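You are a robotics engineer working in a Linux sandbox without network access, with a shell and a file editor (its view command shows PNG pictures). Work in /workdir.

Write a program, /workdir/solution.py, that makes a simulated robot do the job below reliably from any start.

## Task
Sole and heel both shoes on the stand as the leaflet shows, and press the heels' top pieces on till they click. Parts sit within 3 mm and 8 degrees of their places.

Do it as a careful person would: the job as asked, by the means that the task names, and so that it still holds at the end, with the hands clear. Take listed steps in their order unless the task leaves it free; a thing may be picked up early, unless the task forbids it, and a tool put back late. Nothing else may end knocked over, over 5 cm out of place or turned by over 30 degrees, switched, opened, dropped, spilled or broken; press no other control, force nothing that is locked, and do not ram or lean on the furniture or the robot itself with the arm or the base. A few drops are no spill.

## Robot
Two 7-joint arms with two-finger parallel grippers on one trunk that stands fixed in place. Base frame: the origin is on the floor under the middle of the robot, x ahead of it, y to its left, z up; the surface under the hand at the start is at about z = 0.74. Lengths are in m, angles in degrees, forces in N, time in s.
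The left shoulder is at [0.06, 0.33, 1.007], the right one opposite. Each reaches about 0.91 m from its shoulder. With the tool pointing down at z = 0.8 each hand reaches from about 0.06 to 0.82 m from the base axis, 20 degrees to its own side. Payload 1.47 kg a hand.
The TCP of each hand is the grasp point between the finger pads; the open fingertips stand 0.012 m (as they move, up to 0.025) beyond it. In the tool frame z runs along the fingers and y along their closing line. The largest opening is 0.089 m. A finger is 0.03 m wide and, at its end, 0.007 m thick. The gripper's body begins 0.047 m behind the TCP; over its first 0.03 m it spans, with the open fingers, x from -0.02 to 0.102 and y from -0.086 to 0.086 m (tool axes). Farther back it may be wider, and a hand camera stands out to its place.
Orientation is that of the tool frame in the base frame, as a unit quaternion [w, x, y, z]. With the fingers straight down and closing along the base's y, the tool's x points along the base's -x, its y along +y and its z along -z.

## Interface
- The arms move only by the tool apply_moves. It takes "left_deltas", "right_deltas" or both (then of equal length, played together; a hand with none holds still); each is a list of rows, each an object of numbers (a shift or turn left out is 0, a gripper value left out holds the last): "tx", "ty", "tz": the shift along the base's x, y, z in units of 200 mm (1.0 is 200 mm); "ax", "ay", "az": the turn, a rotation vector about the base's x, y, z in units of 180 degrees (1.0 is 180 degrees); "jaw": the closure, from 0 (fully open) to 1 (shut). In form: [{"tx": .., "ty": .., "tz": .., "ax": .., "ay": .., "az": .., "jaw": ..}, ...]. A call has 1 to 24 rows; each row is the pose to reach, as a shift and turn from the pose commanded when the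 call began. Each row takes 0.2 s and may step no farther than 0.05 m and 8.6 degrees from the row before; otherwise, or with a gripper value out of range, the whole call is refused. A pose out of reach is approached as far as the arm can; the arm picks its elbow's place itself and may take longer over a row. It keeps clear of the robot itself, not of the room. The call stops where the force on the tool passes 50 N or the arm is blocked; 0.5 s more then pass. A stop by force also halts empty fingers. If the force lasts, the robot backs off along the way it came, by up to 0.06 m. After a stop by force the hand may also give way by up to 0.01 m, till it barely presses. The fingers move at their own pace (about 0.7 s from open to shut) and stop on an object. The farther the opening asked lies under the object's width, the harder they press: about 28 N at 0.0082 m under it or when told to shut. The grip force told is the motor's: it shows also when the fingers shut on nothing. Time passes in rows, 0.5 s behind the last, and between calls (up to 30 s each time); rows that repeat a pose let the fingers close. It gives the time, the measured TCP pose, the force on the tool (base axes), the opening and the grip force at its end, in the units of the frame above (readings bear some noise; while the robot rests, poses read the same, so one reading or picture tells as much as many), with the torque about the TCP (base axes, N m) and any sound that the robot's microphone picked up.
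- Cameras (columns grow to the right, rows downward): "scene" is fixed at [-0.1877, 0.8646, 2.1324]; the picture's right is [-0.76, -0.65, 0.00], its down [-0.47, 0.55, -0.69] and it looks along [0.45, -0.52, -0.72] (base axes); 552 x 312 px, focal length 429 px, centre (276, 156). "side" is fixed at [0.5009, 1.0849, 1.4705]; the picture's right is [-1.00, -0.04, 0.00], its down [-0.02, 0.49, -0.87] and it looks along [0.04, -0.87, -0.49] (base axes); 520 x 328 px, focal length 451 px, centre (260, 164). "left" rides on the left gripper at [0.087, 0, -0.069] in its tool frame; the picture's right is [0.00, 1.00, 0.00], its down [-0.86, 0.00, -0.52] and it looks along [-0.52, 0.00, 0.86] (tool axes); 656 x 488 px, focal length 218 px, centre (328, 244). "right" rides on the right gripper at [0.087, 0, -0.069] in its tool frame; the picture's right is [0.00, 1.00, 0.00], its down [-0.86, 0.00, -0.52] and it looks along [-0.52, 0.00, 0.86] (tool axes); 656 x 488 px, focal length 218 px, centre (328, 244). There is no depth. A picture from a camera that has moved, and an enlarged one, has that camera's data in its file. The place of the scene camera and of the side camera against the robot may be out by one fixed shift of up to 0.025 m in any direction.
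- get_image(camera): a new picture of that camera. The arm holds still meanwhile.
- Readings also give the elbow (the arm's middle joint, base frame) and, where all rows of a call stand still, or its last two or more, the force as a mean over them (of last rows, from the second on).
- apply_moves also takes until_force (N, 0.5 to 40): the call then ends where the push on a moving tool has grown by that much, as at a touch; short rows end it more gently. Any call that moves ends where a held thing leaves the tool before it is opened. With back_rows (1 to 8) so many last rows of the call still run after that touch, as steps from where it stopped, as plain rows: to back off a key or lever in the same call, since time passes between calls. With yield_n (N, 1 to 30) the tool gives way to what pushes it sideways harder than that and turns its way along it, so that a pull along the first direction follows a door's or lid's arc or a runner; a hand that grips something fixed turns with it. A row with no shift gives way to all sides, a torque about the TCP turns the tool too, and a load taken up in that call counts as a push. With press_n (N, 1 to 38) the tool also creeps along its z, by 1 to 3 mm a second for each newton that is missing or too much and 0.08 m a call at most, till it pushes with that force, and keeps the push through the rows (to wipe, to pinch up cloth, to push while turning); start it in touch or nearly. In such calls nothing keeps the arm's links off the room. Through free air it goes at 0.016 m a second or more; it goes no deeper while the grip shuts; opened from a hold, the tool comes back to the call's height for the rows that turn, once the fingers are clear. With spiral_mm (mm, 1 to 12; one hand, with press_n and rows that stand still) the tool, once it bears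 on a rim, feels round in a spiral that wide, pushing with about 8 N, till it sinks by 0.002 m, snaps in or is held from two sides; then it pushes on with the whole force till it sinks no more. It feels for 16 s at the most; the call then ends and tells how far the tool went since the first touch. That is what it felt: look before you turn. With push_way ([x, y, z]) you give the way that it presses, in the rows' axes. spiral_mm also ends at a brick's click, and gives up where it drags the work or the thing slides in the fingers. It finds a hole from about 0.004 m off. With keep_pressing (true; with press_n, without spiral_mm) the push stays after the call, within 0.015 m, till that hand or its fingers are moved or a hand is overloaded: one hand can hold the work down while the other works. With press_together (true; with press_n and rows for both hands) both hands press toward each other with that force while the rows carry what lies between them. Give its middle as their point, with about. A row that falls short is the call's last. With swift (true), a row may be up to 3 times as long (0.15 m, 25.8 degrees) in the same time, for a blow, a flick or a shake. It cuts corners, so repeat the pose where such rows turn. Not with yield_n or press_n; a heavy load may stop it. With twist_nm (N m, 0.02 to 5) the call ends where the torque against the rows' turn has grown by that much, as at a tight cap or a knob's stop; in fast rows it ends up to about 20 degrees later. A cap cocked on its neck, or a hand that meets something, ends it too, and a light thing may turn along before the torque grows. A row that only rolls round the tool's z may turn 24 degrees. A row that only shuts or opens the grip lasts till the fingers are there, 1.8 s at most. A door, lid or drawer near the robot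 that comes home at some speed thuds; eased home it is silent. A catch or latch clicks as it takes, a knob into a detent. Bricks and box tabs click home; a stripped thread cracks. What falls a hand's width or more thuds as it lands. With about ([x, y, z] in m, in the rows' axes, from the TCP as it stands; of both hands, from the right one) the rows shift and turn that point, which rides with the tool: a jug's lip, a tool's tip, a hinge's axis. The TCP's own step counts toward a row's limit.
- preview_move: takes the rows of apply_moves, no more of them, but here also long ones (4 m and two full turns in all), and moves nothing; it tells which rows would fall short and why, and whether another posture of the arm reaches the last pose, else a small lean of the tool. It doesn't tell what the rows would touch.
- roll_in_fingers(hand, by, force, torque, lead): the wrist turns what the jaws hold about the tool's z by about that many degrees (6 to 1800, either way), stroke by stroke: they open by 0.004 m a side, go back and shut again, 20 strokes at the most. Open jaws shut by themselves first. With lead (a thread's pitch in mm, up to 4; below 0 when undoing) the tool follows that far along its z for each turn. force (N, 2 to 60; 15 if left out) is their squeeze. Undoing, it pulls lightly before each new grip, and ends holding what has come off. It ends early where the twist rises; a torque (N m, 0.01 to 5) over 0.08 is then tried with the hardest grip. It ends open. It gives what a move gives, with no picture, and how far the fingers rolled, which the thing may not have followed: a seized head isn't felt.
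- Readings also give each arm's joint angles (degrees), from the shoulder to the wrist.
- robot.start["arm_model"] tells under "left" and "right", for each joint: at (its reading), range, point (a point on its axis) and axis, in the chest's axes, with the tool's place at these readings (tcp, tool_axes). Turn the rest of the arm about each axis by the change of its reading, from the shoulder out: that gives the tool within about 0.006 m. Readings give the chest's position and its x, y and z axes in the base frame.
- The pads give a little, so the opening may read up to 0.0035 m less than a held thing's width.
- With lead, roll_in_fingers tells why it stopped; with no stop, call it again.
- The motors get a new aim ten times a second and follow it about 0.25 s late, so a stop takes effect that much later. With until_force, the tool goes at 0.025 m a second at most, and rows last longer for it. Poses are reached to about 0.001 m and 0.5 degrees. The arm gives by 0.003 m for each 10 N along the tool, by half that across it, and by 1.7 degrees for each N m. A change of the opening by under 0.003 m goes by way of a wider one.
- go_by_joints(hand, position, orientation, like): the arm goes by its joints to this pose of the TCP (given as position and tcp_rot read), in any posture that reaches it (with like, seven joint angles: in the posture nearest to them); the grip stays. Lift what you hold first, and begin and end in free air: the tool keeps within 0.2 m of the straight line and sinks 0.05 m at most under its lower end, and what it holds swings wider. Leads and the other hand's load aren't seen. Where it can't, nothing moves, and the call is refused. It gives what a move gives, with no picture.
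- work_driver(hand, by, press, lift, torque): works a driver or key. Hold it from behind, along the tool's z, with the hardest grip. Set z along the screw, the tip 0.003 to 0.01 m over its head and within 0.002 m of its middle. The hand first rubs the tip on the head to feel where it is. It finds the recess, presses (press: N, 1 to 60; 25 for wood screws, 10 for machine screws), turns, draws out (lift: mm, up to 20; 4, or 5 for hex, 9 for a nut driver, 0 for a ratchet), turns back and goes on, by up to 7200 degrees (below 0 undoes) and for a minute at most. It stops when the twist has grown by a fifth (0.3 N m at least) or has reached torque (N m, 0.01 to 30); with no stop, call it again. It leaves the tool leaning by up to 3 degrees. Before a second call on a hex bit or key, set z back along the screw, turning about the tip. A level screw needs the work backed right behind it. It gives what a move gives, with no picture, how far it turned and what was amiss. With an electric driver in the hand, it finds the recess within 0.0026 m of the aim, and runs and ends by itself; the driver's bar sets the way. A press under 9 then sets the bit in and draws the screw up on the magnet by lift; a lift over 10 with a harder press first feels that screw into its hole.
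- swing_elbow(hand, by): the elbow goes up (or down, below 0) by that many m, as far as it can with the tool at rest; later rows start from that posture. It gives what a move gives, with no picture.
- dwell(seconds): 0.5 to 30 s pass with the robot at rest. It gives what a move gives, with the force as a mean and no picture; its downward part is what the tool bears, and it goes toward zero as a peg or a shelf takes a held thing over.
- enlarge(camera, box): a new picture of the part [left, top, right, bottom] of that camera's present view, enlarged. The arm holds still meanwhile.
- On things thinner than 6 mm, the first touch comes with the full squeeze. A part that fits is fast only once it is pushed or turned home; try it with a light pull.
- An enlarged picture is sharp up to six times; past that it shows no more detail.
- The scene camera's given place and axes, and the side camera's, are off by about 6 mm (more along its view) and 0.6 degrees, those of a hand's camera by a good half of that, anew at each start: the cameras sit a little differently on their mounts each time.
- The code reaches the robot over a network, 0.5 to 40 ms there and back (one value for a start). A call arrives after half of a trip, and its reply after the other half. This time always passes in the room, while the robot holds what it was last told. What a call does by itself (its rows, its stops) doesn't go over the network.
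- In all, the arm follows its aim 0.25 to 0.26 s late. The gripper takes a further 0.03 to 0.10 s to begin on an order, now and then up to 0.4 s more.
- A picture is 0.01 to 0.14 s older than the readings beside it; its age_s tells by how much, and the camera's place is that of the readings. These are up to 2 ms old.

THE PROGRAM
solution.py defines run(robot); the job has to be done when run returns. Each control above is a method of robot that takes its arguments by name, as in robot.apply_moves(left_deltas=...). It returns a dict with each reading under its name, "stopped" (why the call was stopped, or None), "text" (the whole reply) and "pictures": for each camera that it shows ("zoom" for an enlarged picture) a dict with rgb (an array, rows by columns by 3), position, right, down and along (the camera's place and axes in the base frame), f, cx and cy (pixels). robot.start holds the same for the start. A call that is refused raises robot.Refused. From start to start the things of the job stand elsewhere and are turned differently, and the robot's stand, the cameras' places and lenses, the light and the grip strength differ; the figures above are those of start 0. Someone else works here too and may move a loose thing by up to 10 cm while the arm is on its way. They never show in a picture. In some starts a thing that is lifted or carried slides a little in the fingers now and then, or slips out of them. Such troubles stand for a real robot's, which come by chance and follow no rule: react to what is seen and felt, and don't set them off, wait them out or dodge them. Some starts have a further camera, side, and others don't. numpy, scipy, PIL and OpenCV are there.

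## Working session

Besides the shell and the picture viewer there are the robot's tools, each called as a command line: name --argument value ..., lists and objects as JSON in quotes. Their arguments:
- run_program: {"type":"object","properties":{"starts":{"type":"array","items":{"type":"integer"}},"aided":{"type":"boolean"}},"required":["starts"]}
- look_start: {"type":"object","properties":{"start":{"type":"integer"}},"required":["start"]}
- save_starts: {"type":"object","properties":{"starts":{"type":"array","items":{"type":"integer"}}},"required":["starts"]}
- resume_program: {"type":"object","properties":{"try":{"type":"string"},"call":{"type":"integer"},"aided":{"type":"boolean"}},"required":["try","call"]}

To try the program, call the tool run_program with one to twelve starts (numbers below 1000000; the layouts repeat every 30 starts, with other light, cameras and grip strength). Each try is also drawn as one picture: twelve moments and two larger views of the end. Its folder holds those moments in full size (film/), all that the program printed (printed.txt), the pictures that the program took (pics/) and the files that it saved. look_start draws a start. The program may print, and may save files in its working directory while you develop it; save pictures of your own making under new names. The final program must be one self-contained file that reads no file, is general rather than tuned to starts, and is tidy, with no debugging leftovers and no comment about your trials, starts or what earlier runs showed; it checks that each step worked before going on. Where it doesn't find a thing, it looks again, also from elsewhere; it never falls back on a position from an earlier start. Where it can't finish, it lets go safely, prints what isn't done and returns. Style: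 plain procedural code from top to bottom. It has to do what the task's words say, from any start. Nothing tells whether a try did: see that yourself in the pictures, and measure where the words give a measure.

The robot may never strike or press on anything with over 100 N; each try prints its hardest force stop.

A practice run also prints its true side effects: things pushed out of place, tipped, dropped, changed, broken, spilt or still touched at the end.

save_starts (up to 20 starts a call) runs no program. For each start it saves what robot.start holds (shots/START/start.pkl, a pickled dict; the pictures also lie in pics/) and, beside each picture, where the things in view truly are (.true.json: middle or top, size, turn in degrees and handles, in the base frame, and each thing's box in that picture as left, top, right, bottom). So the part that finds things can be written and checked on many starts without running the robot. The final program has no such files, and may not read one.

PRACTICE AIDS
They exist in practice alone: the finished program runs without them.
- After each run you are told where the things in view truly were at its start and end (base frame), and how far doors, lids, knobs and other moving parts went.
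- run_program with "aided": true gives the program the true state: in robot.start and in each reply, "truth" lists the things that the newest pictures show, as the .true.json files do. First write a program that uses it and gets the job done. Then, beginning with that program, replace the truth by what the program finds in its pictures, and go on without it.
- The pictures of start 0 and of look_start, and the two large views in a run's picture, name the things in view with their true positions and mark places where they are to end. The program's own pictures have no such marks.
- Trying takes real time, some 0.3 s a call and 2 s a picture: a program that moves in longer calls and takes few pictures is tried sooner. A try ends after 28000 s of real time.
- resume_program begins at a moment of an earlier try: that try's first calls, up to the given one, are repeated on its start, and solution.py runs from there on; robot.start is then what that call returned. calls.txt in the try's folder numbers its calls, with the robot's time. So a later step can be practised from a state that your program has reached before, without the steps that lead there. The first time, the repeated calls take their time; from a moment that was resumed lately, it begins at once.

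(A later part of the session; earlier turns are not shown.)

```bash
cd /workdir && cat src/b_robot.py | sed -n 450,640p; cat src/z_dev.py src/x_flip.py
```

```text
              for x, z in ((0, 0), (-0.008, 0), (0.008, 0), (0, 0.006)) for pitch in (0, -12, 12)]
    placed, share = best_fit(arm, view, shape, starts[:1], (8, 5, 4, 3, 3, 8))
    if share < 0.8:
        placed, share = best_fit(arm, view, shape, [placed] + starts, (10, 5, 8, 5, 10, 8))
    change = difference(tool @ held, placed)
    note("in hand", np.round(change[:3] / MM, 2), np.round(np.degrees(change[3:]), 2), share, read(arm, "grip_width"), placed)
    return np.linalg.inv(tool) @ placed if share > 0.6 else None


def entry_heights(shape):
    """How far over its seat the part's underside meets the pins, the pegs or the welt."""
    underside = shape["seat"][2, 3] - shape["thickness"]
    tips = {"shank": [PEG_HEIGHT], "cork filler": [0.0], "outsole": [PIN_HEIGHT, PEG_HEIGHT]}
    return [tip - underside for tip in tips.get(shape["name"], [PIN_HEIGHT])]


def lower(arm, shape, goal):
    """Lowers the held part over its pins or into its recess. Tells whether it went in."""
    last = max(arm["shoe"][2, 3] + 0.0005 - lowest_fingertip(goal, read(arm, "grip_width")), -0.001)
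    for entry in entry_heights(shape):
        if move(arm, shifted(goal, z=max(entry, last) + 0.004), speed=0.02, force=6):
            note("  early stop", (tool_of(arm) - goal)[:3, 3] / MM, read(arm, "contact_force"))
            return False
        if shape["name"] == "cork filler":
            return settle(arm, shifted(goal, z=last), (0.9, 0.45, 0.8)) and is_holding(arm)
        stopped = move(arm, shifted(goal, z=max(entry - 0.007, last)), speed=0.006, force=6)
        note("  enter", bool(stopped), (tool_of(arm) - goal)[:3, 3] / MM, read(arm, "contact_force"), read(arm, "moment"))
        if not is_holding(arm) or (stopped and (tool_of(arm) - goal)[2, 3] > max(entry - 0.0035, last + 0.0025)):
            return False
    if (arm["aim"] - goal)[2, 3] > last + 0.0015:
        stopped = move(arm, shifted(goal, z=last), speed=0.015, force=10)
        note("  set", bool(stopped), (tool_of(arm) - goal)[:3, 3] / MM, read(arm, "contact_force"))
    return True


def place(arm, shape, held):
    """Carries the held part to the shoe and lets it go once it has gone in."""
    seat = arm["shoe"] @ shape["seat"]
    for _ in range(5):
        stopped = travel(arm, shifted(seat @ np.linalg.inv(held), z=entry_heights(shape)[0] + 0.015))
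        note("travel", stopped, read(arm, "joint angles"))
        seen = see_in_hand(arm, shape, held) if is_holding(arm) else None
        if seen is None or slope_of(seat @ np.linalg.inv(seen)) < 135:
            return
        moved, held = np.abs(difference(held, seen) / np.repeat([0.004, 0.07], 3)).max() > 1, seen
        if not moved and not stopped and lower(arm, shape, seat @ np.linalg.inv(held)):
            set_fingers(arm, read(arm, "grip_width") + 0.012)
            rise(arm, 0.02)
            return


def inspect(arm, shape):
    """The pose of the part on the shoe, or None if it isn't seen there from two heights."""
    seat = arm["shoe"] @ shape["seat"]
    for more in (0, 0.04):
        height = max(0.04, PIN_HEIGHT + 0.015 - shape["seat"][2, 3]) + more
        travel(arm, within_reach(arm, shifted(fingertips_on(arm, seat), z=height)))
        set_fingers(arm, FULL_OPENING)
        placed = measure(arm, shape, seat, 0.012)
        if placed is not None:
            change = difference(seat, placed)
            note("check", np.round(change[:3] / MM, 2), np.round(np.degrees(change[3:]), 2))
            return placed
    return None


def is_seated(arm, shape, placed):
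    seat = arm["shoe"] @ shape["seat"]
    errors = carry(placed, shape["rim"]) - carry(seat, shape["rim"])
    return np.linalg.norm((placed - seat)[:2, 3]) < 0.0025 and np.abs(errors[:, 2]).max() < 0.002


def ease_in(arm, shape, placed):
    """Helps a part down that hangs: the cork is pushed off the rim, others are pressed lightly."""
    seat = arm["shoe"] @ shape["seat"]
    if shape["name"] == "cork filler":
        downhill = np.r_[placed[:2, 2], 0] / (np.linalg.norm(placed[:2, 2]) + 1e-9)
        rim = carry(placed, shape["rim"])
        edge = np.r_[rim[np.argmin(rim @ downhill), :2], seat[2, 3] + 0.0015]
        start = fingertips_on(arm, pose(edge - 0.014 * downhill, yaw_of(arm["shoe"])))
        travel(arm, shifted(start, z=0.02), 0)
        if settle(arm, start, (2, 2, 0.6)):
            stopped = move(arm, shifted(start, *(0.017 * downhill)), speed=0.008, force=4)
            note("swept", downhill, bool(stopped), (tool_of(arm) - start)[:3, 3] / MM, read(arm, "contact_force"))
    else:
        opening = 0.022
        spot = pose(placed[:3, 3], yaw_of(arm["shoe"]))
        if shape["name"] == "outsole":
            spot = pose(carry(placed @ np.linalg.inv(shape["seat"]), np.array([0.0, 0, shape["seat"][2, 3]])))
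        if touch(arm, fingertips_on(arm, spot, opening), opening):
            move(arm, shifted(arm["aim"], z=-0.04), speed=0.01, force=8)
    rise(arm, 0.02)


def press_home(arm, shape, placed):
    """Presses on the top piece with the shut fingertips, harder each time till it has clicked."""
    tool = fingertips_on(arm, pose(placed[:3, 3], yaw_of(arm["shoe"])))
    if touch(arm, tool):
        for force in (12, 24, 36):
            play(arm, [{}] * 6, press_n=force, push_way=[0, 0, -1])
            note("press", force, (tool_of(arm) - tool)[:3, 3] / MM, read(arm, "contact_force"), arm["clicked"])
            if arm["clicked"]:
                break
        arm["aim"] = tool_of(arm)
    rise(arm, 0.03)


def finish(arm, shape):
    """Checks the part on the shoe and helps it home if need be. Tells whether it is seated."""
    pressed = False
    for helps_left in (3, 2, 1, 0):
        placed = inspect(arm, shape)
        if placed is None or np.linalg.norm((placed - arm["shoe"] @ shape["seat"])[:2, 3]) > 0.01:
            return False
        if is_seated(arm, shape, placed) and (shape["name"] != "top piece" or (pressed and arm["clicked"])):
            return True
        if helps_left:
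            (press_home if shape["name"] == "top piece" else ease_in)(arm, shape, placed)
            pressed = True
    return False


def fit_part(arm, shape):
    """Brings one part to its seat on the shoe. Tells whether it is there.

    A part that lies awkwardly, as after a slip, is first laid on the bare table and taken anew.
    """
    lookouts, failed, arm["clicked"] = PART_LOOKOUTS, [], False
    for _ in range(14):
        face, placed = find_part(arm, shape, lookouts)
        if placed is None:
            return False
        turning = turning_grip(arm, face, placed)
        grip = turning or choose_grip(arm, face, placed, failed)
        if grip is None:
            note("NO GRIP")
            return False
        placed, tool = pick(arm, face, placed, grip)
        if placed is None:
            note("NOT PICKED")
            failed.append(grip[0])
            continue
        lookouts, failed = PART_LOOKOUTS[::-1], []
        if turning:
            turn_over(arm)
        elif can_fit(arm, face, placed, grip):
            place(arm, shape, np.linalg.inv(tool) @ placed)
            if not is_holding(arm):
                if finish(arm, shape):
                    return True
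                lookouts = PART_LOOKOUTS
            note("NOT PLACED", is_holding(arm))
        if is_holding(arm):
            lay_aside(arm, face, placed, tool)
    return False


def make_arm(robot, hand, reading):
    start = robot.start
    arm = {"robot": robot, "reading": reading, "hand": hand, "side": 1 if hand == "left" else -1,
           "clicked": False, "shapes": make_shapes(hand), "mount": np.zeros(6),
           "shoe": pose((0.57, 0, TABLE_Z + SHOE_HEIGHT)),
           "shoulder": np.add(start["chest position"], start["arm_model"][hand]["point"][0])}
    arm["aim"] = tool_of(arm)
    arm["camera"] = np.linalg.inv(arm["aim"]) @ camera_of(start["pictures"][hand])
    return arm


def run(robot):
    reading = dict(robot.start)
    arms = [make_arm(robot, hand, reading) for hand in HANDS]
    for arm in arms:
        turn_camera_ahead(arm)
    stand_off(arms[1])
    to_do = [(arm, name) for name in ("shoe",) + STEPS for arm in arms]
    while to_do:
        arm, name = to_do[0]
        note("=====", arm["hand"], name)
        done = find_shoe(arm) if name == "shoe" else fit_part(arm, arm["shapes"][name])
        stand_off(arm)
        if not done:
            note("FAILED", arm["hand"], name)
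            if name == "shoe":
                return
        to_do.pop(0)


import pickle as _pickle, time as _time
_LOG = []
_STATE = {"n": 0, "t": 0, "lines": [], "drops": 0}
_DROP = __DROP__
_PARTS = __PARTS__


def note(*items):
    out = []
    if isinstance(items[0], str) and items[0] == "=====":
        _STATE["part"] = items[2]
        _STATE["drops"] = 0
    for item in items:
        if isinstance(item, np.ndarray) and item.shape == (4, 4):
            e = Rotation.from_matrix(item[:3, :3]).as_euler("ZYX", degrees=True)
            out.append("[%.1f %.1f %.1f | %.1f %.1f %.1f]" % (*(item[:3, 3] * 1000), *e))
        elif isinstance(item, np.ndarray):
            out.append(str(np.round(item, 2).tolist()))
        elif isinstance(item, float):
            out.append("%.4g" % item)
        else:
            out.append(str(item))
    line = " ".join(["#%d %.0fs" % (_STATE["n"], _STATE["t"])] + out)
    _STATE["lines"].append(line)
    if "FAILED" in line or "leant" in line:
        print(line[:150])
    _LOG.append(("note", _STATE["n"], items))


_command, _run, _place, _fit_part = command, run, place, fit_part


def command(arm, control, **arguments):
    reply = _command(arm, control, **arguments)
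    if "text" not in reply:
        note("REFUSED", control, str(arguments)[:300])
        return reply
    _STATE["n"] += 1
    _STATE["t"] = reply.get("time_s", _STATE["t"])
    slim = {k: v for k, v in reply.items() if k != "pictures"}
    slim["pictures"] = {c: {k: (cv2.imencode(".png", v)[1] if k == "rgb" else v) for k, v in p.items()}
                        for c, p in reply.get("pictures", {}).items()}
    _LOG.append(("call", _STATE["n"], arm["hand"], control, arguments, slim))
    if "truth" in reply and control in ("enlarge", "get_image"):
        cam = np.array(list(reply["pictures"].values())[0]["position"])
        tr = reply["truth"]
        tr = tr["things"] if isinstance(tr, dict) else tr
        key = _STATE.get("part", "xx").split()[0].replace("top", "top piece")
        tr = [t for t in tr if key in t["name"] and ("foot" not in t["name"] or arm["hand"] in t["name"])
              and (t["centre"][1] - arm["shoe"][1, 3]) * arm["side"] > -0.1]
        for t in tr:
            note("   truth", t["name"], t["centre"], t["yaw"], t["tilt"], t["foot_top_z"])
    known = ("time_s", "left", "right", "chest")
    extra = [l for l in reply["text"].splitlines() if not l.startswith(known) and "times;" not in l and l != "taken" and "changed by as much" not in l and not l.startswith(("stops so far", "hardest press"))]
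    if extra:
        note("TEXT", extra)
    return reply


def place(arm, shape, held):
    rng = _STATE["rng"]
    if _STATE["drops"] or rng.random() >= _DROP:
        return _place(arm, shape, held)
    _STATE["drops"] += 1
    start = within_reach(arm, shifted(arm["aim"], z=rng.uniform(0.90, 0.976) - arm["aim"][2, 3]))
    seat = arm["shoe"] @ shape["seat"]
    share = rng.uniform(0.05, 0.3 if shape["name"] == "outsole" else 0.5)
    goal = shifted(start, *((seat - start)[:2, 3] * share))
    big = 12 if shape["name"] == "outsole" else 35
    goal = goal @ pose(yaw=rng.uniform(-big, big), pitch=rng.uniform(0, big * 1.3))
    move(arm, start)
    move(arm, within_reach(arm, goal))
    set_fingers(arm, read(arm, "grip_width") + 0.02)
    note("TEST DROP")


def fit_part(arm, shape):
    return _fit_part(arm, shape) if shape["name"] in _PARTS else True


def run(robot):
    _STATE["rng"] = np.random.default_rng(int(robot.start["pictures"]["left"]["rgb"].astype(int).sum()))
    _LOG.append(("cams", {h: make_arm(robot, h, dict(robot.start))["camera"] for h in HANDS}))
    try:
        _run(robot)
    finally:
        _pickle.dump(_LOG, open("log.pkl", "wb"))
        open("notes.txt", "w").write("\n".join(_STATE["lines"]) + "\n")
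        print("cpu %.0f" % _time.process_time(), "elbow", min(e[5]["right_elbow"][1] for e in _LOG[4:] if e[0] == "call" and "right_elbow" in e[5]))


def place(arm, shape, held):
    if _STATE["drops"]:
        return _place(arm, shape, held)
    _STATE["drops"] += 1
    fake = dict(shape, upside_down=True)
    tool = tool_of(arm)
    lay_aside(arm, fake, tool @ held, tool)
    face, placed = find_part(arm, shape, PART_LOOKOUTS[::-1])
    grip = turning_grip(arm, fake, placed)
    note("TEST FLIP", grip)
    if grip and pick(arm, shape, placed, grip)[0] is not None:
        turn_over(arm)
    note("TEST FLIP END")
```

```bash
cd /workdir && wc -l runs/020_start*/notes.txt; sed -n 125,215p runs/020_start9/notes.txt | cut -c1-230
```

```text
   916 runs/020_start2/notes.txt
   389 runs/020_start9/notes.txt
  1305 total
#204 433s    truth right-foot cork filler [0.321, -0.117, 0.743] -96 0 [0.74, 0.746]
#204 433s measure [724.8 -46.9 865.9 | -11.6 -0.0 0.0] 0
#204 433s NOT PLACED False
#206 439s tuck [12.0, -3.0, -10.1, 113.2, -1.4, 49.9, 2.5] [28.1, -3.3, -25.9, 113.2, -2.7, 50.0, 3.4] None [0.28, 1.34, 0.76, 0.0, -2.91, -0.0]
#207 439s    truth right-foot cork filler [0.321, -0.117, 0.743] -96 0 [0.74, 0.746]
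#208 439s    truth right-foot cork filler [0.321, -0.117, 0.743] -96 0 [0.74, 0.746]
#208 439s identify [744.9 -273.6 757.8 | 174.0 0.0 0.0] 0.4336 True [729.8 -276.0 772.1 | 56.5 38.2 -2.9]
#209 439s    truth right-foot cork filler [0.321, -0.117, 0.743] -96 0 [0.74, 0.746]
#209 439s identify [559.6 51.7 757.8 | 78.0 0.0 0.0] 0.3986 True [556.5 49.1 758.2 | -12.6 -3.9 -9.7]
#210 439s    truth right-foot cork filler [0.321, -0.117, 0.743] -96 0 [0.74, 0.746]
#210 439s identify [559.6 47.5 769.8 | -30.0 0.0 0.0] 0.5105 False [546.3 62.3 763.8 | 64.1 15.2 28.8]
#211 439s    truth right-foot cork filler [0.321, -0.117, 0.743] -96 0 [0.74, 0.746]
#211 439s identify [580.6 -51.0 881.8 | -36.0 0.0 0.0] 0.3427 True [594.0 -65.6 892.1 | -7.0 -0.0 0.0]
#212 439s    truth right-foot cork filler [0.321, -0.117, 0.743] -96 0 [0.74, 0.746]
#212 439s identify [607.6 -72.0 901.8 | 174.0 0.0 0.0] 0.3603 True [602.6 -75.3 902.3 | -1.0 -0.0 -0.0]
#213 439s    truth right-foot cork filler [0.321, -0.117, 0.743] -96 0 [0.74, 0.746]
#213 439s identify [598.6 -102.0 921.8 | 24.0 0.0 0.0] 0.3007 True [604.8 -79.9 906.8 | -174.7 0.0 0.0]
#215 474s    truth right-foot cork filler [0.321, -0.117, 0.743] -96 0 [0.74, 0.746]
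#216 474s    truth right-foot cork filler [0.321, -0.117, 0.743] -96 0 [0.74, 0.746]
#216 474s identify [337.2 -104.8 757.8 | -108.0 0.0 0.0] 0.6084 False [322.7 -98.5 745.2 | -108.3 -0.0 0.0]
#217 474s    truth right-foot cork filler [0.321, -0.117, 0.743] -96 0 [0.74, 0.746]
#217 474s identify [744.9 -273.6 757.8 | -180.0 0.0 0.0] 0.4336 False [731.4 -276.4 782.3 | -48.3 45.6 -5.4]
#217 474s plan (0, 0, 20) [2.203, 0.037, 0.599] 286
#220 493s    truth right-foot cork filler [0.321, -0.117, 0.743] -96 0 [0.74, 0.746]
#220 493s measure [323.2 -99.3 746.0 | -108.0 -0.0 -0.0] 1
#222 495s    truth right-foot cork filler [0.321, -0.117, 0.743] -96 0 [0.74, 0.746]
#222 495s measure [323.7 -99.3 746.0 | -108.0 -0.0 -0.0] 1
#224 499s   settle [0.63, 0.11, 0.11] False [0.2, -0.3, -0.5]
#225 501s grip 0.05471 0.0546 21 [-0.8, 1.9, 3.1] [0.03, 0.81, 1.41] [44.6, 12.6, 1.0, 137.6, -11.9, 48.3, 163.0]
#230 511s travel None [25.4, 42.6, 1.3, 70.3, -16.5, 52.5, 46.4]
#231 511s    truth right-foot cork filler [0.742, -0.046, 0.889] 1 1 [0.885, 0.892]
#231 511s in hand [0.7, -0.31, 0.65] [-0.77, -0.69, 0.65] 0.9483 0.0546 [724.1 -46.3 892.0 | -11.1 -0.7 -0.8]
#233 514s   settle [0.23, -0.51, 0.52] False [-0.3, -0.7, 0.7]
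#235 517s   settle [0.43, 0.49, 0.32] False [-0.4, -1.0, 1.7]
#237 519s   settle [-0.07, -0.41, 0.52] False [0.2, 0.7, -0.2]
#242 524s    truth right-foot cork filler [0.742, -0.045, 0.868] -1 0 [0.865, 0.871]
#242 524s measure [723.5 -45.8 870.8 | -12.2 -0.0 -0.0] 1
#242 524s check [-1.02, -0.57, -0.09] [-0.01, 0.04, -0.24]
#245 530s tuck [4.2, -3.0, -2.4, 113.1, -1.0, 49.9, 2.4] [24.6, -3.2, -22.3, 113.1, -2.6, 49.9, 3.5] None [1.12, 0.52, -0.34, 0.0, 0.44, 0.0]
#245 530s ===== left outsole
#245 530s ===== right outsole
#245 530s ===== left cream lift
#245 530s ===== right cream lift
#245 530s ===== left brown lift
#245 530s ===== right brown lift
#245 530s ===== left orange lift
#245 530s ===== right orange lift
#245 530s ===== left red lift
#245 530s ===== right red lift
#245 530s ===== left top piece
#246 530s    truth black heel top piece [0.569, 0.418, 0.759] 6 0 [0.754, 0.763]
#247 530s    truth black heel top piece [0.569, 0.418, 0.759] 6 0 [0.754, 0.763]
#247 530s identify [574.8 419.4 761.2 | 6.0 0.0 0.0] 0.9032 False [574.4 418.0 767.2 | 5.3 0.0 0.0]
#247 530s plan (0, 0, 0) [0.059, 0.063, 0.559] 205
#250 536s    truth black heel top piece [0.569, 0.418, 0.759] 6 0 [0.754, 0.763]
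#250 536s measure [572.8 418.3 762.9 | 5.6 -0.0 0.0] 1
#252 538s    truth black heel top piece [0.569, 0.418, 0.759] 6 0 [0.754, 0.763]
#252 538s measure [572.5 418.2 763.5 | 5.6 -0.0 0.0] 1
#254 542s   settle [0.92, 0.45, 0.02] False [0.2, 0.1, 0.0]
#255 543s grip 0.05 0.05 21.5 [-0.5, 0.1, 2.8] [0.92, 0.45, 0.22] [-6.5, 25.9, -3.5, 116.5, 2.7, 37.9, -6.3]
#261 557s laid stopped in row 12 (left hand): the force on the tool changed by as much as was asked; the commanded pose now lies on the row's line, as far along as the tool got [0.59, -0.01, 0.53] [350.2 56.3 762.9 | 89.8 0.2 179.
#266 567s    truth black heel top piece [0.351, 0.052, 0.745] 90 0 [0.74, 0.749]
#267 567s    truth black heel top piece [0.351, 0.052, 0.745] 90 0 [0.74, 0.749]
#267 567s identify [356.5 57.1 761.2 | 90.0 0.0 0.0] 1 False [352.7 55.6 749.6 | 89.8 0.2 13.7]
#267 567s TEST FLIP (0, 180, -36)
#270 575s    truth black heel top piece [0.351, 0.052, 0.745] 90 0 [0.74, 0.749]
#270 575s measure [350.8 55.1 749.1 | 90.0 0.0 0.0] 0.9758
#272 577s    truth black heel top piece [0.351, 0.052, 0.745] 90 0 [0.74, 0.749]
#272 577s measure [350.8 55.3 749.3 | 89.9 0.0 -0.0] 0.9677
#274 581s   settle [-0.26, -0.55, -0.13] False [1.1, -0.7, 0.0]
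#275 582s grip 0.05 0.0498 21.4 [-0.3, -0.2, 0.1] [-0.26, -0.65, -0.03] [34.9, 29.9, 20.7, 115.4, -31.0, 71.8, -14.8]
#280 595s over None [349.4 55.4 787.5 | -89.1 -75.9 179.0] [10.0, 24.5, 0.7, 148.8, 98.8, 74.5, -173.0] [0.2274, 0.2993, 1.2532] [-0.4, -1.2, 1.0]
#283 601s TEST FLIP END
#287 608s    truth black heel top piece [0.352, 0.077, 0.745] -84 180 [0.74, 0.749]
#287 608s measure [582.2 76.6 922.4 | -4.6 -0.0 0.0] 0
#290 612s    truth black heel top piece [0.352, 0.077, 0.745] -84 180 [0.74, 0.749]
#290 612s measure [596.0 77.0 913.3 | -2.0 -25.0 -17.3] 0
#290 612s NOT PLACED False
#292 617s    truth black heel top piece [0.352, 0.077, 0.745] -84 180 [0.74, 0.749]
#293 617s    truth black heel top piece [0.352, 0.077, 0.745] -84 180 [0.74, 0.749]
#293 617s identify [607.7 238.2 761.2 | -90.0 0.0 0.0] 0.4758 True [620.5 254.0 817.8 | 0.0 -0.0 -0.0]
#294 617s    truth black heel top piece [0.352, 0.077, 0.745] -84 180 [0.74, 0.749]
#294 617s identify [635.1 272.8 885.2 | -6.0 0.0 0.0] 0.6613 True [633.0 271.2 877.2 | -1.0 9.8 16.7]
#294 617s plan (0, 0, 0) [10.011, 0.166, 0.524] 202
#297 632s    truth black heel top piece [0.352, 0.077, 0.745] -84 180 [0.74, 0.749]
#297 632s measure [638.5 264.6 879.3 | -7.8 -29.6 7.9] 0
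#297 632s NOT PICKED
#300 636s    truth black heel top piece [0.352, 0.077, 0.745] -84 180 [0.74, 0.749]
#301 636s    truth black heel top piece [0.352, 0.077, 0.745] -84 180 [0.74, 0.749]
#301 636s identify [607.7 238.2 761.2 | -90.0 0.0 0.0] 0.4839 True [620.4 253.7 817.8 | -1.5 -0.0 -0.0]
#302 636s    truth black heel top piece [0.352, 0.077, 0.745] -84 180 [0.74, 0.749]
```

```bash
cd /workdir && grep -v "   truth" runs/020_start9/notes.txt | sed -n 120,200p | cut -c1-200; echo; grep -v "   truth" runs/020_start2/notes.txt | grep -v identify | cut -c1-220 | head -150
```

```text
#250 536s measure [572.8 418.3 762.9 | 5.6 -0.0 0.0] 1
#252 538s measure [572.5 418.2 763.5 | 5.6 -0.0 0.0] 1
#254 542s   settle [0.92, 0.45, 0.02] False [0.2, 0.1, 0.0]
#255 543s grip 0.05 0.05 21.5 [-0.5, 0.1, 2.8] [0.92, 0.45, 0.22] [-6.5, 25.9, -3.5, 116.5, 2.7, 37.9, -6.3]
#261 557s laid stopped in row 12 (left hand): the force on the tool changed by as much as was asked; the commanded pose now lies on the row's line, as far along as the tool got [0.59, -0.01, 0.53] [35
#267 567s identify [356.5 57.1 761.2 | 90.0 0.0 0.0] 1 False [352.7 55.6 749.6 | 89.8 0.2 13.7]
#267 567s TEST FLIP (0, 180, -36)
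#270 575s measure [350.8 55.1 749.1 | 90.0 0.0 0.0] 0.9758
#272 577s measure [350.8 55.3 749.3 | 89.9 0.0 -0.0] 0.9677
#274 581s   settle [-0.26, -0.55, -0.13] False [1.1, -0.7, 0.0]
#275 582s grip 0.05 0.0498 21.4 [-0.3, -0.2, 0.1] [-0.26, -0.65, -0.03] [34.9, 29.9, 20.7, 115.4, -31.0, 71.8, -14.8]
#280 595s over None [349.4 55.4 787.5 | -89.1 -75.9 179.0] [10.0, 24.5, 0.7, 148.8, 98.8, 74.5, -173.0] [0.2274, 0.2993, 1.2532] [-0.4, -1.2, 1.0]
#283 601s TEST FLIP END
#287 608s measure [582.2 76.6 922.4 | -4.6 -0.0 0.0] 0
#290 612s measure [596.0 77.0 913.3 | -2.0 -25.0 -17.3] 0
#290 612s NOT PLACED False
#293 617s identify [607.7 238.2 761.2 | -90.0 0.0 0.0] 0.4758 True [620.5 254.0 817.8 | 0.0 -0.0 -0.0]
#294 617s identify [635.1 272.8 885.2 | -6.0 0.0 0.0] 0.6613 True [633.0 271.2 877.2 | -1.0 9.8 16.7]
#294 617s plan (0, 0, 0) [10.011, 0.166, 0.524] 202
#297 632s measure [638.5 264.6 879.3 | -7.8 -29.6 7.9] 0
#297 632s NOT PICKED
#301 636s identify [607.7 238.2 761.2 | -90.0 0.0 0.0] 0.4839 True [620.4 253.7 817.8 | -1.5 -0.0 -0.0]
#302 636s identify [635.1 272.8 885.2 | -6.0 0.0 0.0] 0.629 True [632.4 270.3 875.4 | 0.0 8.5 16.2]
#302 636s plan (2, 0, 0) [10.521, 0.158, 0.521] 203
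#305 652s measure [628.8 272.0 863.2 | 17.1 -22.9 -13.0] 0
#305 652s NOT PICKED
#309 658s identify [607.7 238.2 761.2 | 126.0 0.0 0.0] 0.4758 True [620.6 253.7 817.2 | -0.4 -0.0 0.0]
#310 658s identify [638.1 272.8 885.2 | -6.0 0.0 0.0] 0.6452 True [633.4 270.9 876.8 | -0.5 9.3 16.7]
#310 658s plan (3, 0, 0) [10.558, 0.169, 0.524] 202
#313 674s measure [633.0 271.9 870.4 | 14.4 -0.0 -0.0] 0
#313 674s NOT PICKED
#317 679s identify [607.7 238.2 761.2 | -90.0 0.0 0.0] 0.4758 True [620.7 253.7 817.7 | -1.3 -0.0 0.0]
#318 679s identify [638.1 272.8 885.2 | -6.0 0.0 0.0] 0.6371 True [633.0 270.4 875.2 | 0.1 8.4 16.2]
#318 679s plan (1, 0, 0) [10.974, 0.166, 0.521] 203
#321 697s measure [631.6 268.5 870.9 | 12.0 0.0 0.0] 0.07258
#321 697s NOT PICKED
#325 704s identify [607.7 238.2 761.2 | -90.0 0.0 0.0] 0.4597 True [620.5 253.8 817.8 | -0.4 -0.0 -0.0]
#326 704s identify [635.1 272.8 885.2 | -6.0 0.0 0.0] 0.6452 True [632.5 270.2 874.8 | -0.6 9.3 16.1]
#326 704s plan (0, 0, 0) [22.007, 0.163, 0.523] 203
#329 718s measure [639.9 264.8 881.4 | -18.9 -34.6 18.2] 0
#329 718s NOT PICKED
#333 723s identify [607.7 238.2 761.2 | 126.0 0.0 0.0] 0.4677 True [620.4 253.4 817.3 | -1.8 -0.0 -0.0]
#334 723s identify [635.1 272.8 885.2 | -6.0 0.0 0.0] 0.6452 True [632.4 270.2 874.9 | -0.7 9.2 16.0]
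#334 723s plan (2, 0, 0) [22.513, 0.157, 0.52] 203
#337 738s measure [626.5 272.0 863.4 | 20.0 -28.0 -11.7] 0
#337 738s NOT PICKED
#341 744s identify [607.7 238.2 761.2 | 126.0 0.0 0.0] 0.4758 True [620.6 253.7 817.5 | -0.5 -0.0 0.0]
#342 744s identify [635.1 272.8 885.2 | -6.0 0.0 0.0] 0.621 True [632.8 270.4 875.3 | 0.1 8.5 16.3]
#342 744s plan (3, 0, 0) [22.549, 0.167, 0.523] 203
#345 759s measure [629.0 269.3 875.8 | 0.3 -22.6 -3.6] 0
#345 759s NOT PICKED
#349 765s identify [607.7 238.2 761.2 | 126.0 0.0 0.0] 0.4839 True [620.5 253.5 817.6 | -1.9 -0.0 -0.0]
#350 765s identify [635.1 272.8 885.2 | -6.0 0.0 0.0] 0.6532 True [632.6 270.0 874.4 | -0.3 9.0 16.1]
#350 765s plan (1, 0, 0) [22.968, 0.165, 0.521] 203
#353 782s measure [631.1 266.5 869.9 | 6.6 0.0 0.0] 0.1129
#353 782s NOT PICKED
#357 789s identify [607.7 238.2 761.2 | 126.0 0.0 0.0] 0.4758 True [620.8 254.0 817.8 | -0.9 -0.0 -0.0]
#358 789s identify [638.1 272.8 885.2 | -6.0 0.0 0.0] 0.629 True [633.0 270.6 875.2 | 0.0 8.6 16.1]
#358 789s plan (0, 0, 0) [34.0, 0.164, 0.523] 203
#361 803s measure [640.6 264.7 883.2 | -10.7 -37.9 11.4] 0
#361 803s NOT PICKED
#365 808s identify [607.7 238.2 761.2 | 126.0 0.0 0.0] 0.4758 True [620.5 253.8 817.7 | -0.1 -0.0 -0.0]
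#366 808s identify [635.1 272.8 885.2 | -6.0 0.0 0.0] 0.6371 True [632.7 270.6 875.7 | 0.3 8.4 16.2]
#366 808s plan (2, 0, 0) [34.523, 0.158, 0.521] 203
#369 824s measure [631.2 276.0 869.0 | 15.4 -20.5 -15.0] 0
#369 824s NOT PICKED
#373 829s identify [607.7 238.2 761.2 | 126.0 0.0 0.0] 0.4758 True [620.3 253.6 817.5 | -0.3 -0.0 -0.0]
#374 829s identify [635.1 272.8 885.2 | -6.0 0.0 0.0] 0.6452 True [632.6 270.3 875.1 | -0.5 9.0 16.1]
#374 829s plan (3, 0, 0) [34.558, 0.167, 0.523] 203
#377 843s measure [631.9 270.1 875.1 | 2.5 -12.5 -1.2] 0
#377 843s NOT PICKED
#381 849s identify [607.7 238.2 761.2 | 126.0 0.0 0.0] 0.4758 True [620.6 253.8 817.9 | -0.0 -0.0 -0.0]
#382 849s identify [635.1 272.8 885.2 | -6.0 0.0 0.0] 0.629 True [632.6 270.5 875.4 | 0.3 8.1 16.1]
#382 849s plan (1, 0, 0) [34.977, 0.166, 0.521] 203
#385 865s measure [631.2 262.7 863.6 | 23.1 0.0 0.0] 0.129
#385 865s NOT PICKED
#389 872s identify [607.7 238.2 761.2 | 126.0 0.0 0.0] 0.4597 True [620.6 253.4 817.1 | -1.4 -0.0 -0.0]
#390 872s identify [638.1 272.8 885.2 | -6.0 0.0 0.0] 0.6371 True [633.4 270.9 877.6 | -0.8 9.6 16.9]
#390 872s plan (0, 0, 0) [46.009, 0.166, 0.524] 202
#393 888s measure [638.4 264.5 878.7 | -7.0 -30.2 8.2] 0
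#393 888s NOT PICKED

#3 10s ===== left shoe
#18 36s first [640.1 75.3 869.8 | -0.1 -0.0 -0.0] [1.47, 2.22, -3.1] [0.01, 0.08, -0.22] [0.82, 0.76, 0.79, 0.81, 0.65, 0.65]
#21 42s shoe [640.1 75.3 871.1 | -0.0 -0.0 -0.0] [1.43, 2.77, -4.35] [0.06, 0.09, -0.23] [0.82, 0.72, 0.76, 0.81, 0.66, 0.63]
#23 48s ===== right shoe
#25 51s tuck [37.0, -3.7, -13.9, 113.1, -11.2, 52.6, 28.2] [37.0, -3.7, -13.9, 113.1, -11.2, 52.6, 28.2] None [0.77, -0.98, -0.17, -5.03, -0.94, -3.73]
#40 76s first [640.5 -44.0 870.8 | -0.1 0.0 0.0] [-3.47, 3.45, 4.77] [0.05, 0.01, -0.15] [0.87, 0.71, 0.97, 0.62, 0.69, 0.68]
#43 83s shoe [640.6 -43.9 871.1 | -0.1 0.0 0.0] [-3.47, 3.58, 4.46] [0.06, 0.0, -0.15] [0.87, 0.69, 0.97, 0.61, 0.68, 0.68]
#45 88s ===== left shank
#45 88s ===== right shank
#45 88s ===== left cork filler
#47 88s plan (0, 0, 24) [1.358, 0.048, 0.616] 205
#50 94s measure [597.1 406.3 760.2 | 14.1 -0.0 0.0] 1
#52 96s measure [596.9 405.9 760.1 | 14.1 -0.0 0.0] 1
#54 100s   settle [-0.64, 0.66, -0.25] False [-1.0, 0.6, -0.4]
#55 101s grip 0.05471 0.0547 26.2 [-0.4, 1.3, -1.1] [-0.74, 0.66, -0.15] [1.9, 23.6, -8.6, 132.7, 5.1, 0.3, 3.3]
#61 115s laid None [0.18, 0.72, 1.09] [399.4 56.2 766.0 | 89.7 -24.0 -180.0] [30.0, 26.0, 17.0, 118.6, -28.3, 58.1, 155.9]
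#66 122s TEST FLIP (0, 180, -36)
#69 130s measure [399.7 56.3 746.0 | 89.6 -0.0 0.0] 1
#71 132s measure [399.6 56.5 745.9 | 89.7 0.0 0.0] 0.993
#73 136s   settle [-0.14, 0.2, -0.49] False [0.5, -0.3, 0.4]
#74 138s grip 0.05471 0.0549 26.8 [-0.2, -0.6, 3.8] [-0.04, -1.2, 1.31] [40.3, 32.6, 10.6, 109.1, -29.4, 71.0, -21.9]
#79 150s over None [400.3 55.3 787.5 | -88.9 -76.1 179.2] [3.1, 28.6, 6.1, 140.3, 95.4, 71.8, -168.6] [0.2448, 0.314, 1.2409] [-0.8, -0.3, 1.3]
#82 156s TEST FLIP END
#87 164s measure [774.8 74.3 864.3 | 12.0 0.0 -0.0] 0
#90 168s measure [773.5 74.6 864.5 | 10.8 0.0 -0.0] 0
#90 168s NOT PLACED False
#117 276s measure [389.9 73.5 745.7 | -80.7 0.0 -0.0] 0.986
#119 278s measure [390.1 73.8 745.9 | -80.5 0.0 -0.0] 0.993
#121 281s   settle [-0.03, -0.08, -0.63] False [0.5, -0.3, -0.1]
#122 283s grip 0.05471 0.0549 27 [-0.7, 0.0, 5.3] [-0.43, -1.48, 1.17] [25.8, 33.7, 24.2, 110.0, -31.6, 74.9, -12.4]
#127 295s over None [400.4 54.9 788.7 | -89.2 -75.9 179.4] [-12.6, 30.2, 21.9, 140.2, 91.7, 64.4, -168.6] [0.2494, 0.3541, 1.2346] [-0.4, -0.7, -0.8]
#133 306s plan (0, 0, 24) [2.391, 0.034, 0.616] 286
#136 315s measure [382.8 65.1 746.2 | 107.0 -0.0 0.0] 1
#138 317s measure [382.6 65.0 746.1 | 107.0 -0.0 0.0] 1
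#140 321s   settle [0.03, 0.78, -0.7] False [0.3, -0.5, -1.0]
#141 322s grip 0.05471 0.055 26.3 [-0.9, 0.4, 4.4] [0.23, -0.22, 1.4] [-67.2, -81.3, 95.6, 114.7, 61.7, 88.4, 108.2]
#144 327s TEXT ['heard: thud', 'stopped in row 6 (left hand): the held thing left the tool; the commanded pose is now the measured one']
#144 327s travel stopped in row 6 (left hand): the held thing left the tool; the commanded pose is now the measured one [-71.1, -68.0, 77.4, 97.0, 43.7, 107.6, 109.4]
#148 334s measure [774.8 74.5 864.5 | 11.8 0.0 -0.0] 0
#151 338s measure [773.9 74.7 866.4 | 11.1 0.0 -0.0] 0
#151 338s NOT PLACED False
#174 426s plan (0, 0, 24) [2.294, 0.035, 0.616] 286
#177 444s measure [388.6 36.1 746.2 | 98.3 -0.0 0.0] 1
#179 446s measure [388.6 36.1 746.3 | 98.3 -0.0 0.0] 1
#181 450s   settle [0.03, -0.03, 0.17] False [0.6, 0.4, 0.7]
#182 452s grip 0.05471 0.0547 27.1 [0.2, -0.4, 3.1] [0.63, -0.03, 1.17] [-66.7, -83.0, 95.4, 110.6, 62.0, 87.9, 103.5]
#187 462s travel None [-126.2, -68.3, 110.7, 57.7, 54.3, 62.1, 15.1]
#188 462s in hand [-5.98, -0.16, 0.28] [0.64, -1.51, 1.17] 0.959 0.0547 [768.3 74.7 892.9 | 13.4 -1.7 0.7]
#189 464s travel None [-129.6, -68.5, 112.2, 53.8, 54.9, 64.0, 14.1]
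#190 464s in hand [0.31, -0.09, 0.09] [0.03, 0.64, 0.02] 0.9918 0.0547 [774.5 76.2 892.7 | 12.1 0.3 -0.0]
#192 467s   settle [0.22, -0.0, 0.14] False [-0.7, 0.9, 1.3]
#197 472s measure [773.8 75.9 871.1 | 12.2 -0.0 0.0] 1
#197 472s check [-0.3, 0.03, 0.03] [0.03, 0.02, 0.25]
#199 477s ===== right cork filler
#201 477s plan (0, 0, 28) [1.467, 0.041, 0.617] 158
#204 482s measure [654.7 -376.6 760.5 | -5.9 -0.0 -0.0] 1
#206 484s measure [654.6 -376.8 760.4 | -5.9 -0.0 -0.0] 1
#208 488s   settle [-0.03, 0.17, 0.49] False [-0.3, 0.2, 0.3]
#209 490s grip 0.05471 0.0546 26.6 [0.6, -0.2, 1.2] [-0.03, 0.17, 0.69] [2.3, 30.4, -4.2, 122.9, 17.3, -1.3, -12.4]
#215 504s laid None [0.06, 0.47, 0.52] [400.7 -25.1 766.5 | -90.0 -28.0 -179.9] [43.0, 31.3, 7.7, 109.2, -24.2, 64.5, 155.7]
#220 511s TEST FLIP (0, 180, -36)
#223 519s measure [400.2 -22.3 745.7 | -89.6 -0.0 0.0] 1
#225 521s measure [400.2 -22.3 745.8 | -89.5 -0.0 0.0] 0.972
#227 525s   settle [0.45, -0.34, -0.57] False [0.1, -0.1, -0.2]
#228 527s grip 0.05471 0.0546 26.9 [-1.9, 0.5, 4.1] [0.85, 0.76, 1.53] [47.6, 36.4, 5.3, 102.1, -25.4, 73.3, -23.7]
#233 539s over None [400.6 -24.0 788.5 | 90.5 -76.1 179.5] [3.1, 29.5, 11.4, 138.7, 98.9, 68.3, -168.6] [0.2469, -0.3097, 1.2385] [0.4, -1.0, 0.2]
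#236 546s TEST FLIP END
#241 554s measure [773.3 -46.3 862.9 | -13.7 0.0 0.0] 0
#244 558s measure [773.1 -45.8 864.4 | -13.9 0.0 0.0] 0
#244 558s NOT PLACED False
#246 564s tuck [1.5, -3.2, 0.4, 113.6, -0.7, 49.3, 2.2] [19.8, -3.2, -17.6, 113.5, -2.1, 49.4, 3.1] None [0.5, 0.82, 0.84, 1.73, 2.06, -1.73]
#262 597s plan (1, 0, 40) [12.128, 0.158, 0.617] 28
#264 637s measure [772.9 49.7 898.2 | -10.3 -0.0 -0.0] 0.2238
#264 637s NOT PICKED
#282 674s plan (0, 0, 44) [12.353, 0.148, 0.619] 26
#284 718s measure [772.6 52.1 891.9 | -13.5 0.0 -0.0] 0.1888
#284 718s NOT PICKED
#299 757s plan (2, 0, 48) [12.549, 0.139, 0.617] 26
#302 785s measure [773.0 53.1 886.0 | -13.0 0.0 -0.0] 0.2168
#302 785s NOT PICKED
#319 827s plan (3, 0, 50) [14.897, 0.121, 0.625] 50
#321 857s measure [764.3 23.9 908.5 | 4.5 0.0 0.0] 0
#321 857s NOT PICKED
#337 898s plan (1, 0, 40) [24.128, 0.158, 0.616] 29
#339 935s measure [772.7 52.1 890.9 | -12.8 0.0 -0.0] 0.1888
#339 935s NOT PICKED
#357 981s plan (0, 0, 44) [24.346, 0.15, 0.616] 27
#359 1019s measure [773.0 49.5 896.7 | -10.3 0.0 -0.0] 0.2308
#359 1019s NOT PICKED
#375 1057s plan (2, 0, 32) [23.708, 0.151, 0.614] 49
#377 1091s measure [768.2 15.4 909.6 | 16.6 0.0 0.0] 0
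#377 1091s NOT PICKED
#393 1129s plan (3, 0, 50) [27.001, 0.121, 0.626] 49
#395 1164s measure [765.2 23.8 906.3 | 5.0 0.0 -0.0] 0
#395 1164s NOT PICKED
#411 1203s plan (1, 0, 40) [36.15, 0.158, 0.62] 27
#413 1237s measure [773.1 49.4 896.2 | -10.6 0.0 -0.0] 0.2308
#413 1237s NOT PICKED
#429 1276s plan (0, 0, 42) [36.228, 0.15, 0.618] 28
#431 1309s measure [773.3 51.9 891.5 | -13.0 0.0 -0.0] 0.2098
#431 1309s NOT PICKED
#432 1314s TEXT ['the right forearm leant on something, up to 28 N', 'stopped in row 15 (right hand): the arm was blocked (forearm on something outside); the commanded pose is now the measured one']
#447 1346s plan (2, 0, 48) [36.554, 0.14, 0.617] 26
#449 1379s measure [772.6 52.4 890.4 | -13.5 0.0 -0.0] 0.2098
#449 1379s NOT PICKED
#458 1416s TEXT ['the right forearm leant on something, up to 48 N', 'stopped in row 4 (right hand): the arm was blocked; the commanded pose is now the measured one']
#465 1416s plan (1, 0, 32) [47.738, 0.166, 0.619] 38
#467 1446s measure [764.3 25.3 904.1 | -28.0 12.8 -6.4] 0
#467 1446s NOT PICKED
#468 1450s TEXT ['the right upper arm leant on something, up to 45 N', 'stopped in row 7 (right hand): the arm was blocked; the commanded pose is now the measured one']
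#475 1476s TEXT ['the right upper arm leant on something, up to 59 N', 'stopped in row 3 (right hand): the arm was blocked (upper arm on something outside); the commanded pose is now the measured one']
#481 1498s TEXT ['the right upper arm leant on something, up to 46 N', 'stopped in row 3 (right hand): the arm was blocked (upper arm on something outside); the commanded pose is now the measured one']
#493 1533s measure [385.1 -40.4 744.9 | 78.1 0.0 -0.0] 1
#495 1534s measure [385.3 -39.8 745.8 | 77.9 0.0 -0.0] 1
#497 1540s   settle [0.45, 1.02, 0.08] False [-0.1, 0.0, 0.6]
#498 1541s grip 0.05471 0.0549 27.5 [-0.5, -0.9, 6.0] [0.25, 1.62, 1.48] [174.8, -84.0, -94.5, 97.3, -75.5, 119.6, 15.6]
#501 1546s TEXT ['the right upper arm leant on something, up to 53 N', 'stopped in row 8 (right hand): the arm was blocked (upper arm on something outside); the commanded pose is now the measured one']
#502 1548s TEXT ['the right upper arm leant on something, up to 22 N', 'stopped in row 3 (right hand): the arm was blocked (upper arm on something outside); the commanded pose is now the measured one']
#503 1551s TEXT ['the right upper arm leant on something, up to 53 N', 'stopped in row 7 (right hand): the arm was blocked (upper arm on something outside); the commanded pose is now the measured one']
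#504 1554s TEXT ['the right upper arm leant on something, up to 10 N']
#505 1556s TEXT ['the right upper arm leant on something, up to 52 N', 'stopped in row 5 (right hand): the arm was blocked (upper arm on something outside); the commanded pose is now the measured one']
#505 1556s laid stopped in row 5 (right hand): the arm was blocked (upper arm on something outside); the commanded pose is now the measured one [-10.94, 30.38, 19.23] [400.6 -23.4 766.6 | -89.9 35.9 180.0] [153.6, -88.9,
#509 1564s TEXT ['the right upper arm leant on something, up to 40 N', 'stopped in row 5 (right hand): the arm was blocked (upper arm on something outside); the commanded pose is now the measured one']
#509 1564s FAILED right cork filler
#509 1564s ===== left outsole
#509 1564s ===== right outsole
#510 1566s TEXT ['the right upper arm leant on something, up to 52 N', 'stopped in row 4 (right hand): the arm was blocked (upper arm on something outside); the commanded pose is now the measured one']
#510 1566s ===== left cream lift
#510 1566s ===== right cream lift
#511 1568s TEXT ['the right upper arm leant on something, up to 48 N', 'stopped in row 4 (right hand): the arm was blocked (upper arm on something outside); the commanded pose is now the measured one']
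#511 1568s ===== left brown lift
#511 1568s ===== right brown lift
#512 1569s TEXT ['the right upper arm leant on something, up to 18 N', 'stopped in row 3 (right hand): the arm was blocked (upper arm on something outside); the commanded pose is now the measured one']
#512 1569s ===== left orange lift
#512 1569s ===== right orange lift
#513 1570s TEXT ['the right upper arm leant on something, up to 55 N', 'stopped in row 3 (right hand): the arm was blocked (upper arm on something outside); the commanded pose is now the measured one']
#513 1570s ===== left red lift
#513 1570s ===== right red lift
#514 1571s TEXT ['the right upper arm leant on something, up to 24 N', 'stopped in row 3 (right hand): the arm was blocked (upper arm on something outside); the commanded pose is now the measured one']
#514 1571s ===== left top piece
#516 1571s plan (0, 0, 0) [0.02, 0.058, 0.6] 205
#517 1578s TEXT ['the right upper arm leant on something, up to 8 N']
#518 1580s TEXT ['the right upper arm leant on something, up to 10 N']
#519 1580s measure [512.1 401.7 762.9 | 2.4 -0.0 -0.0] 1
#520 1582s TEXT ['the right upper arm leant on something, up to 10 N']
#521 1582s measure [512.0 401.8 763.1 | 2.3 -0.0 -0.0] 1
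#522 1584s TEXT ['the right upper arm leant on something, up to 8 N']
#523 1586s TEXT ['the right upper arm leant on something, up to 8 N']
#523 1586s   settle [0.08, -0.3, 0.24] False [0.5, 0.0, -1.0]
#524 1588s TEXT ['the right upper arm leant on something, up to 9 N']
```

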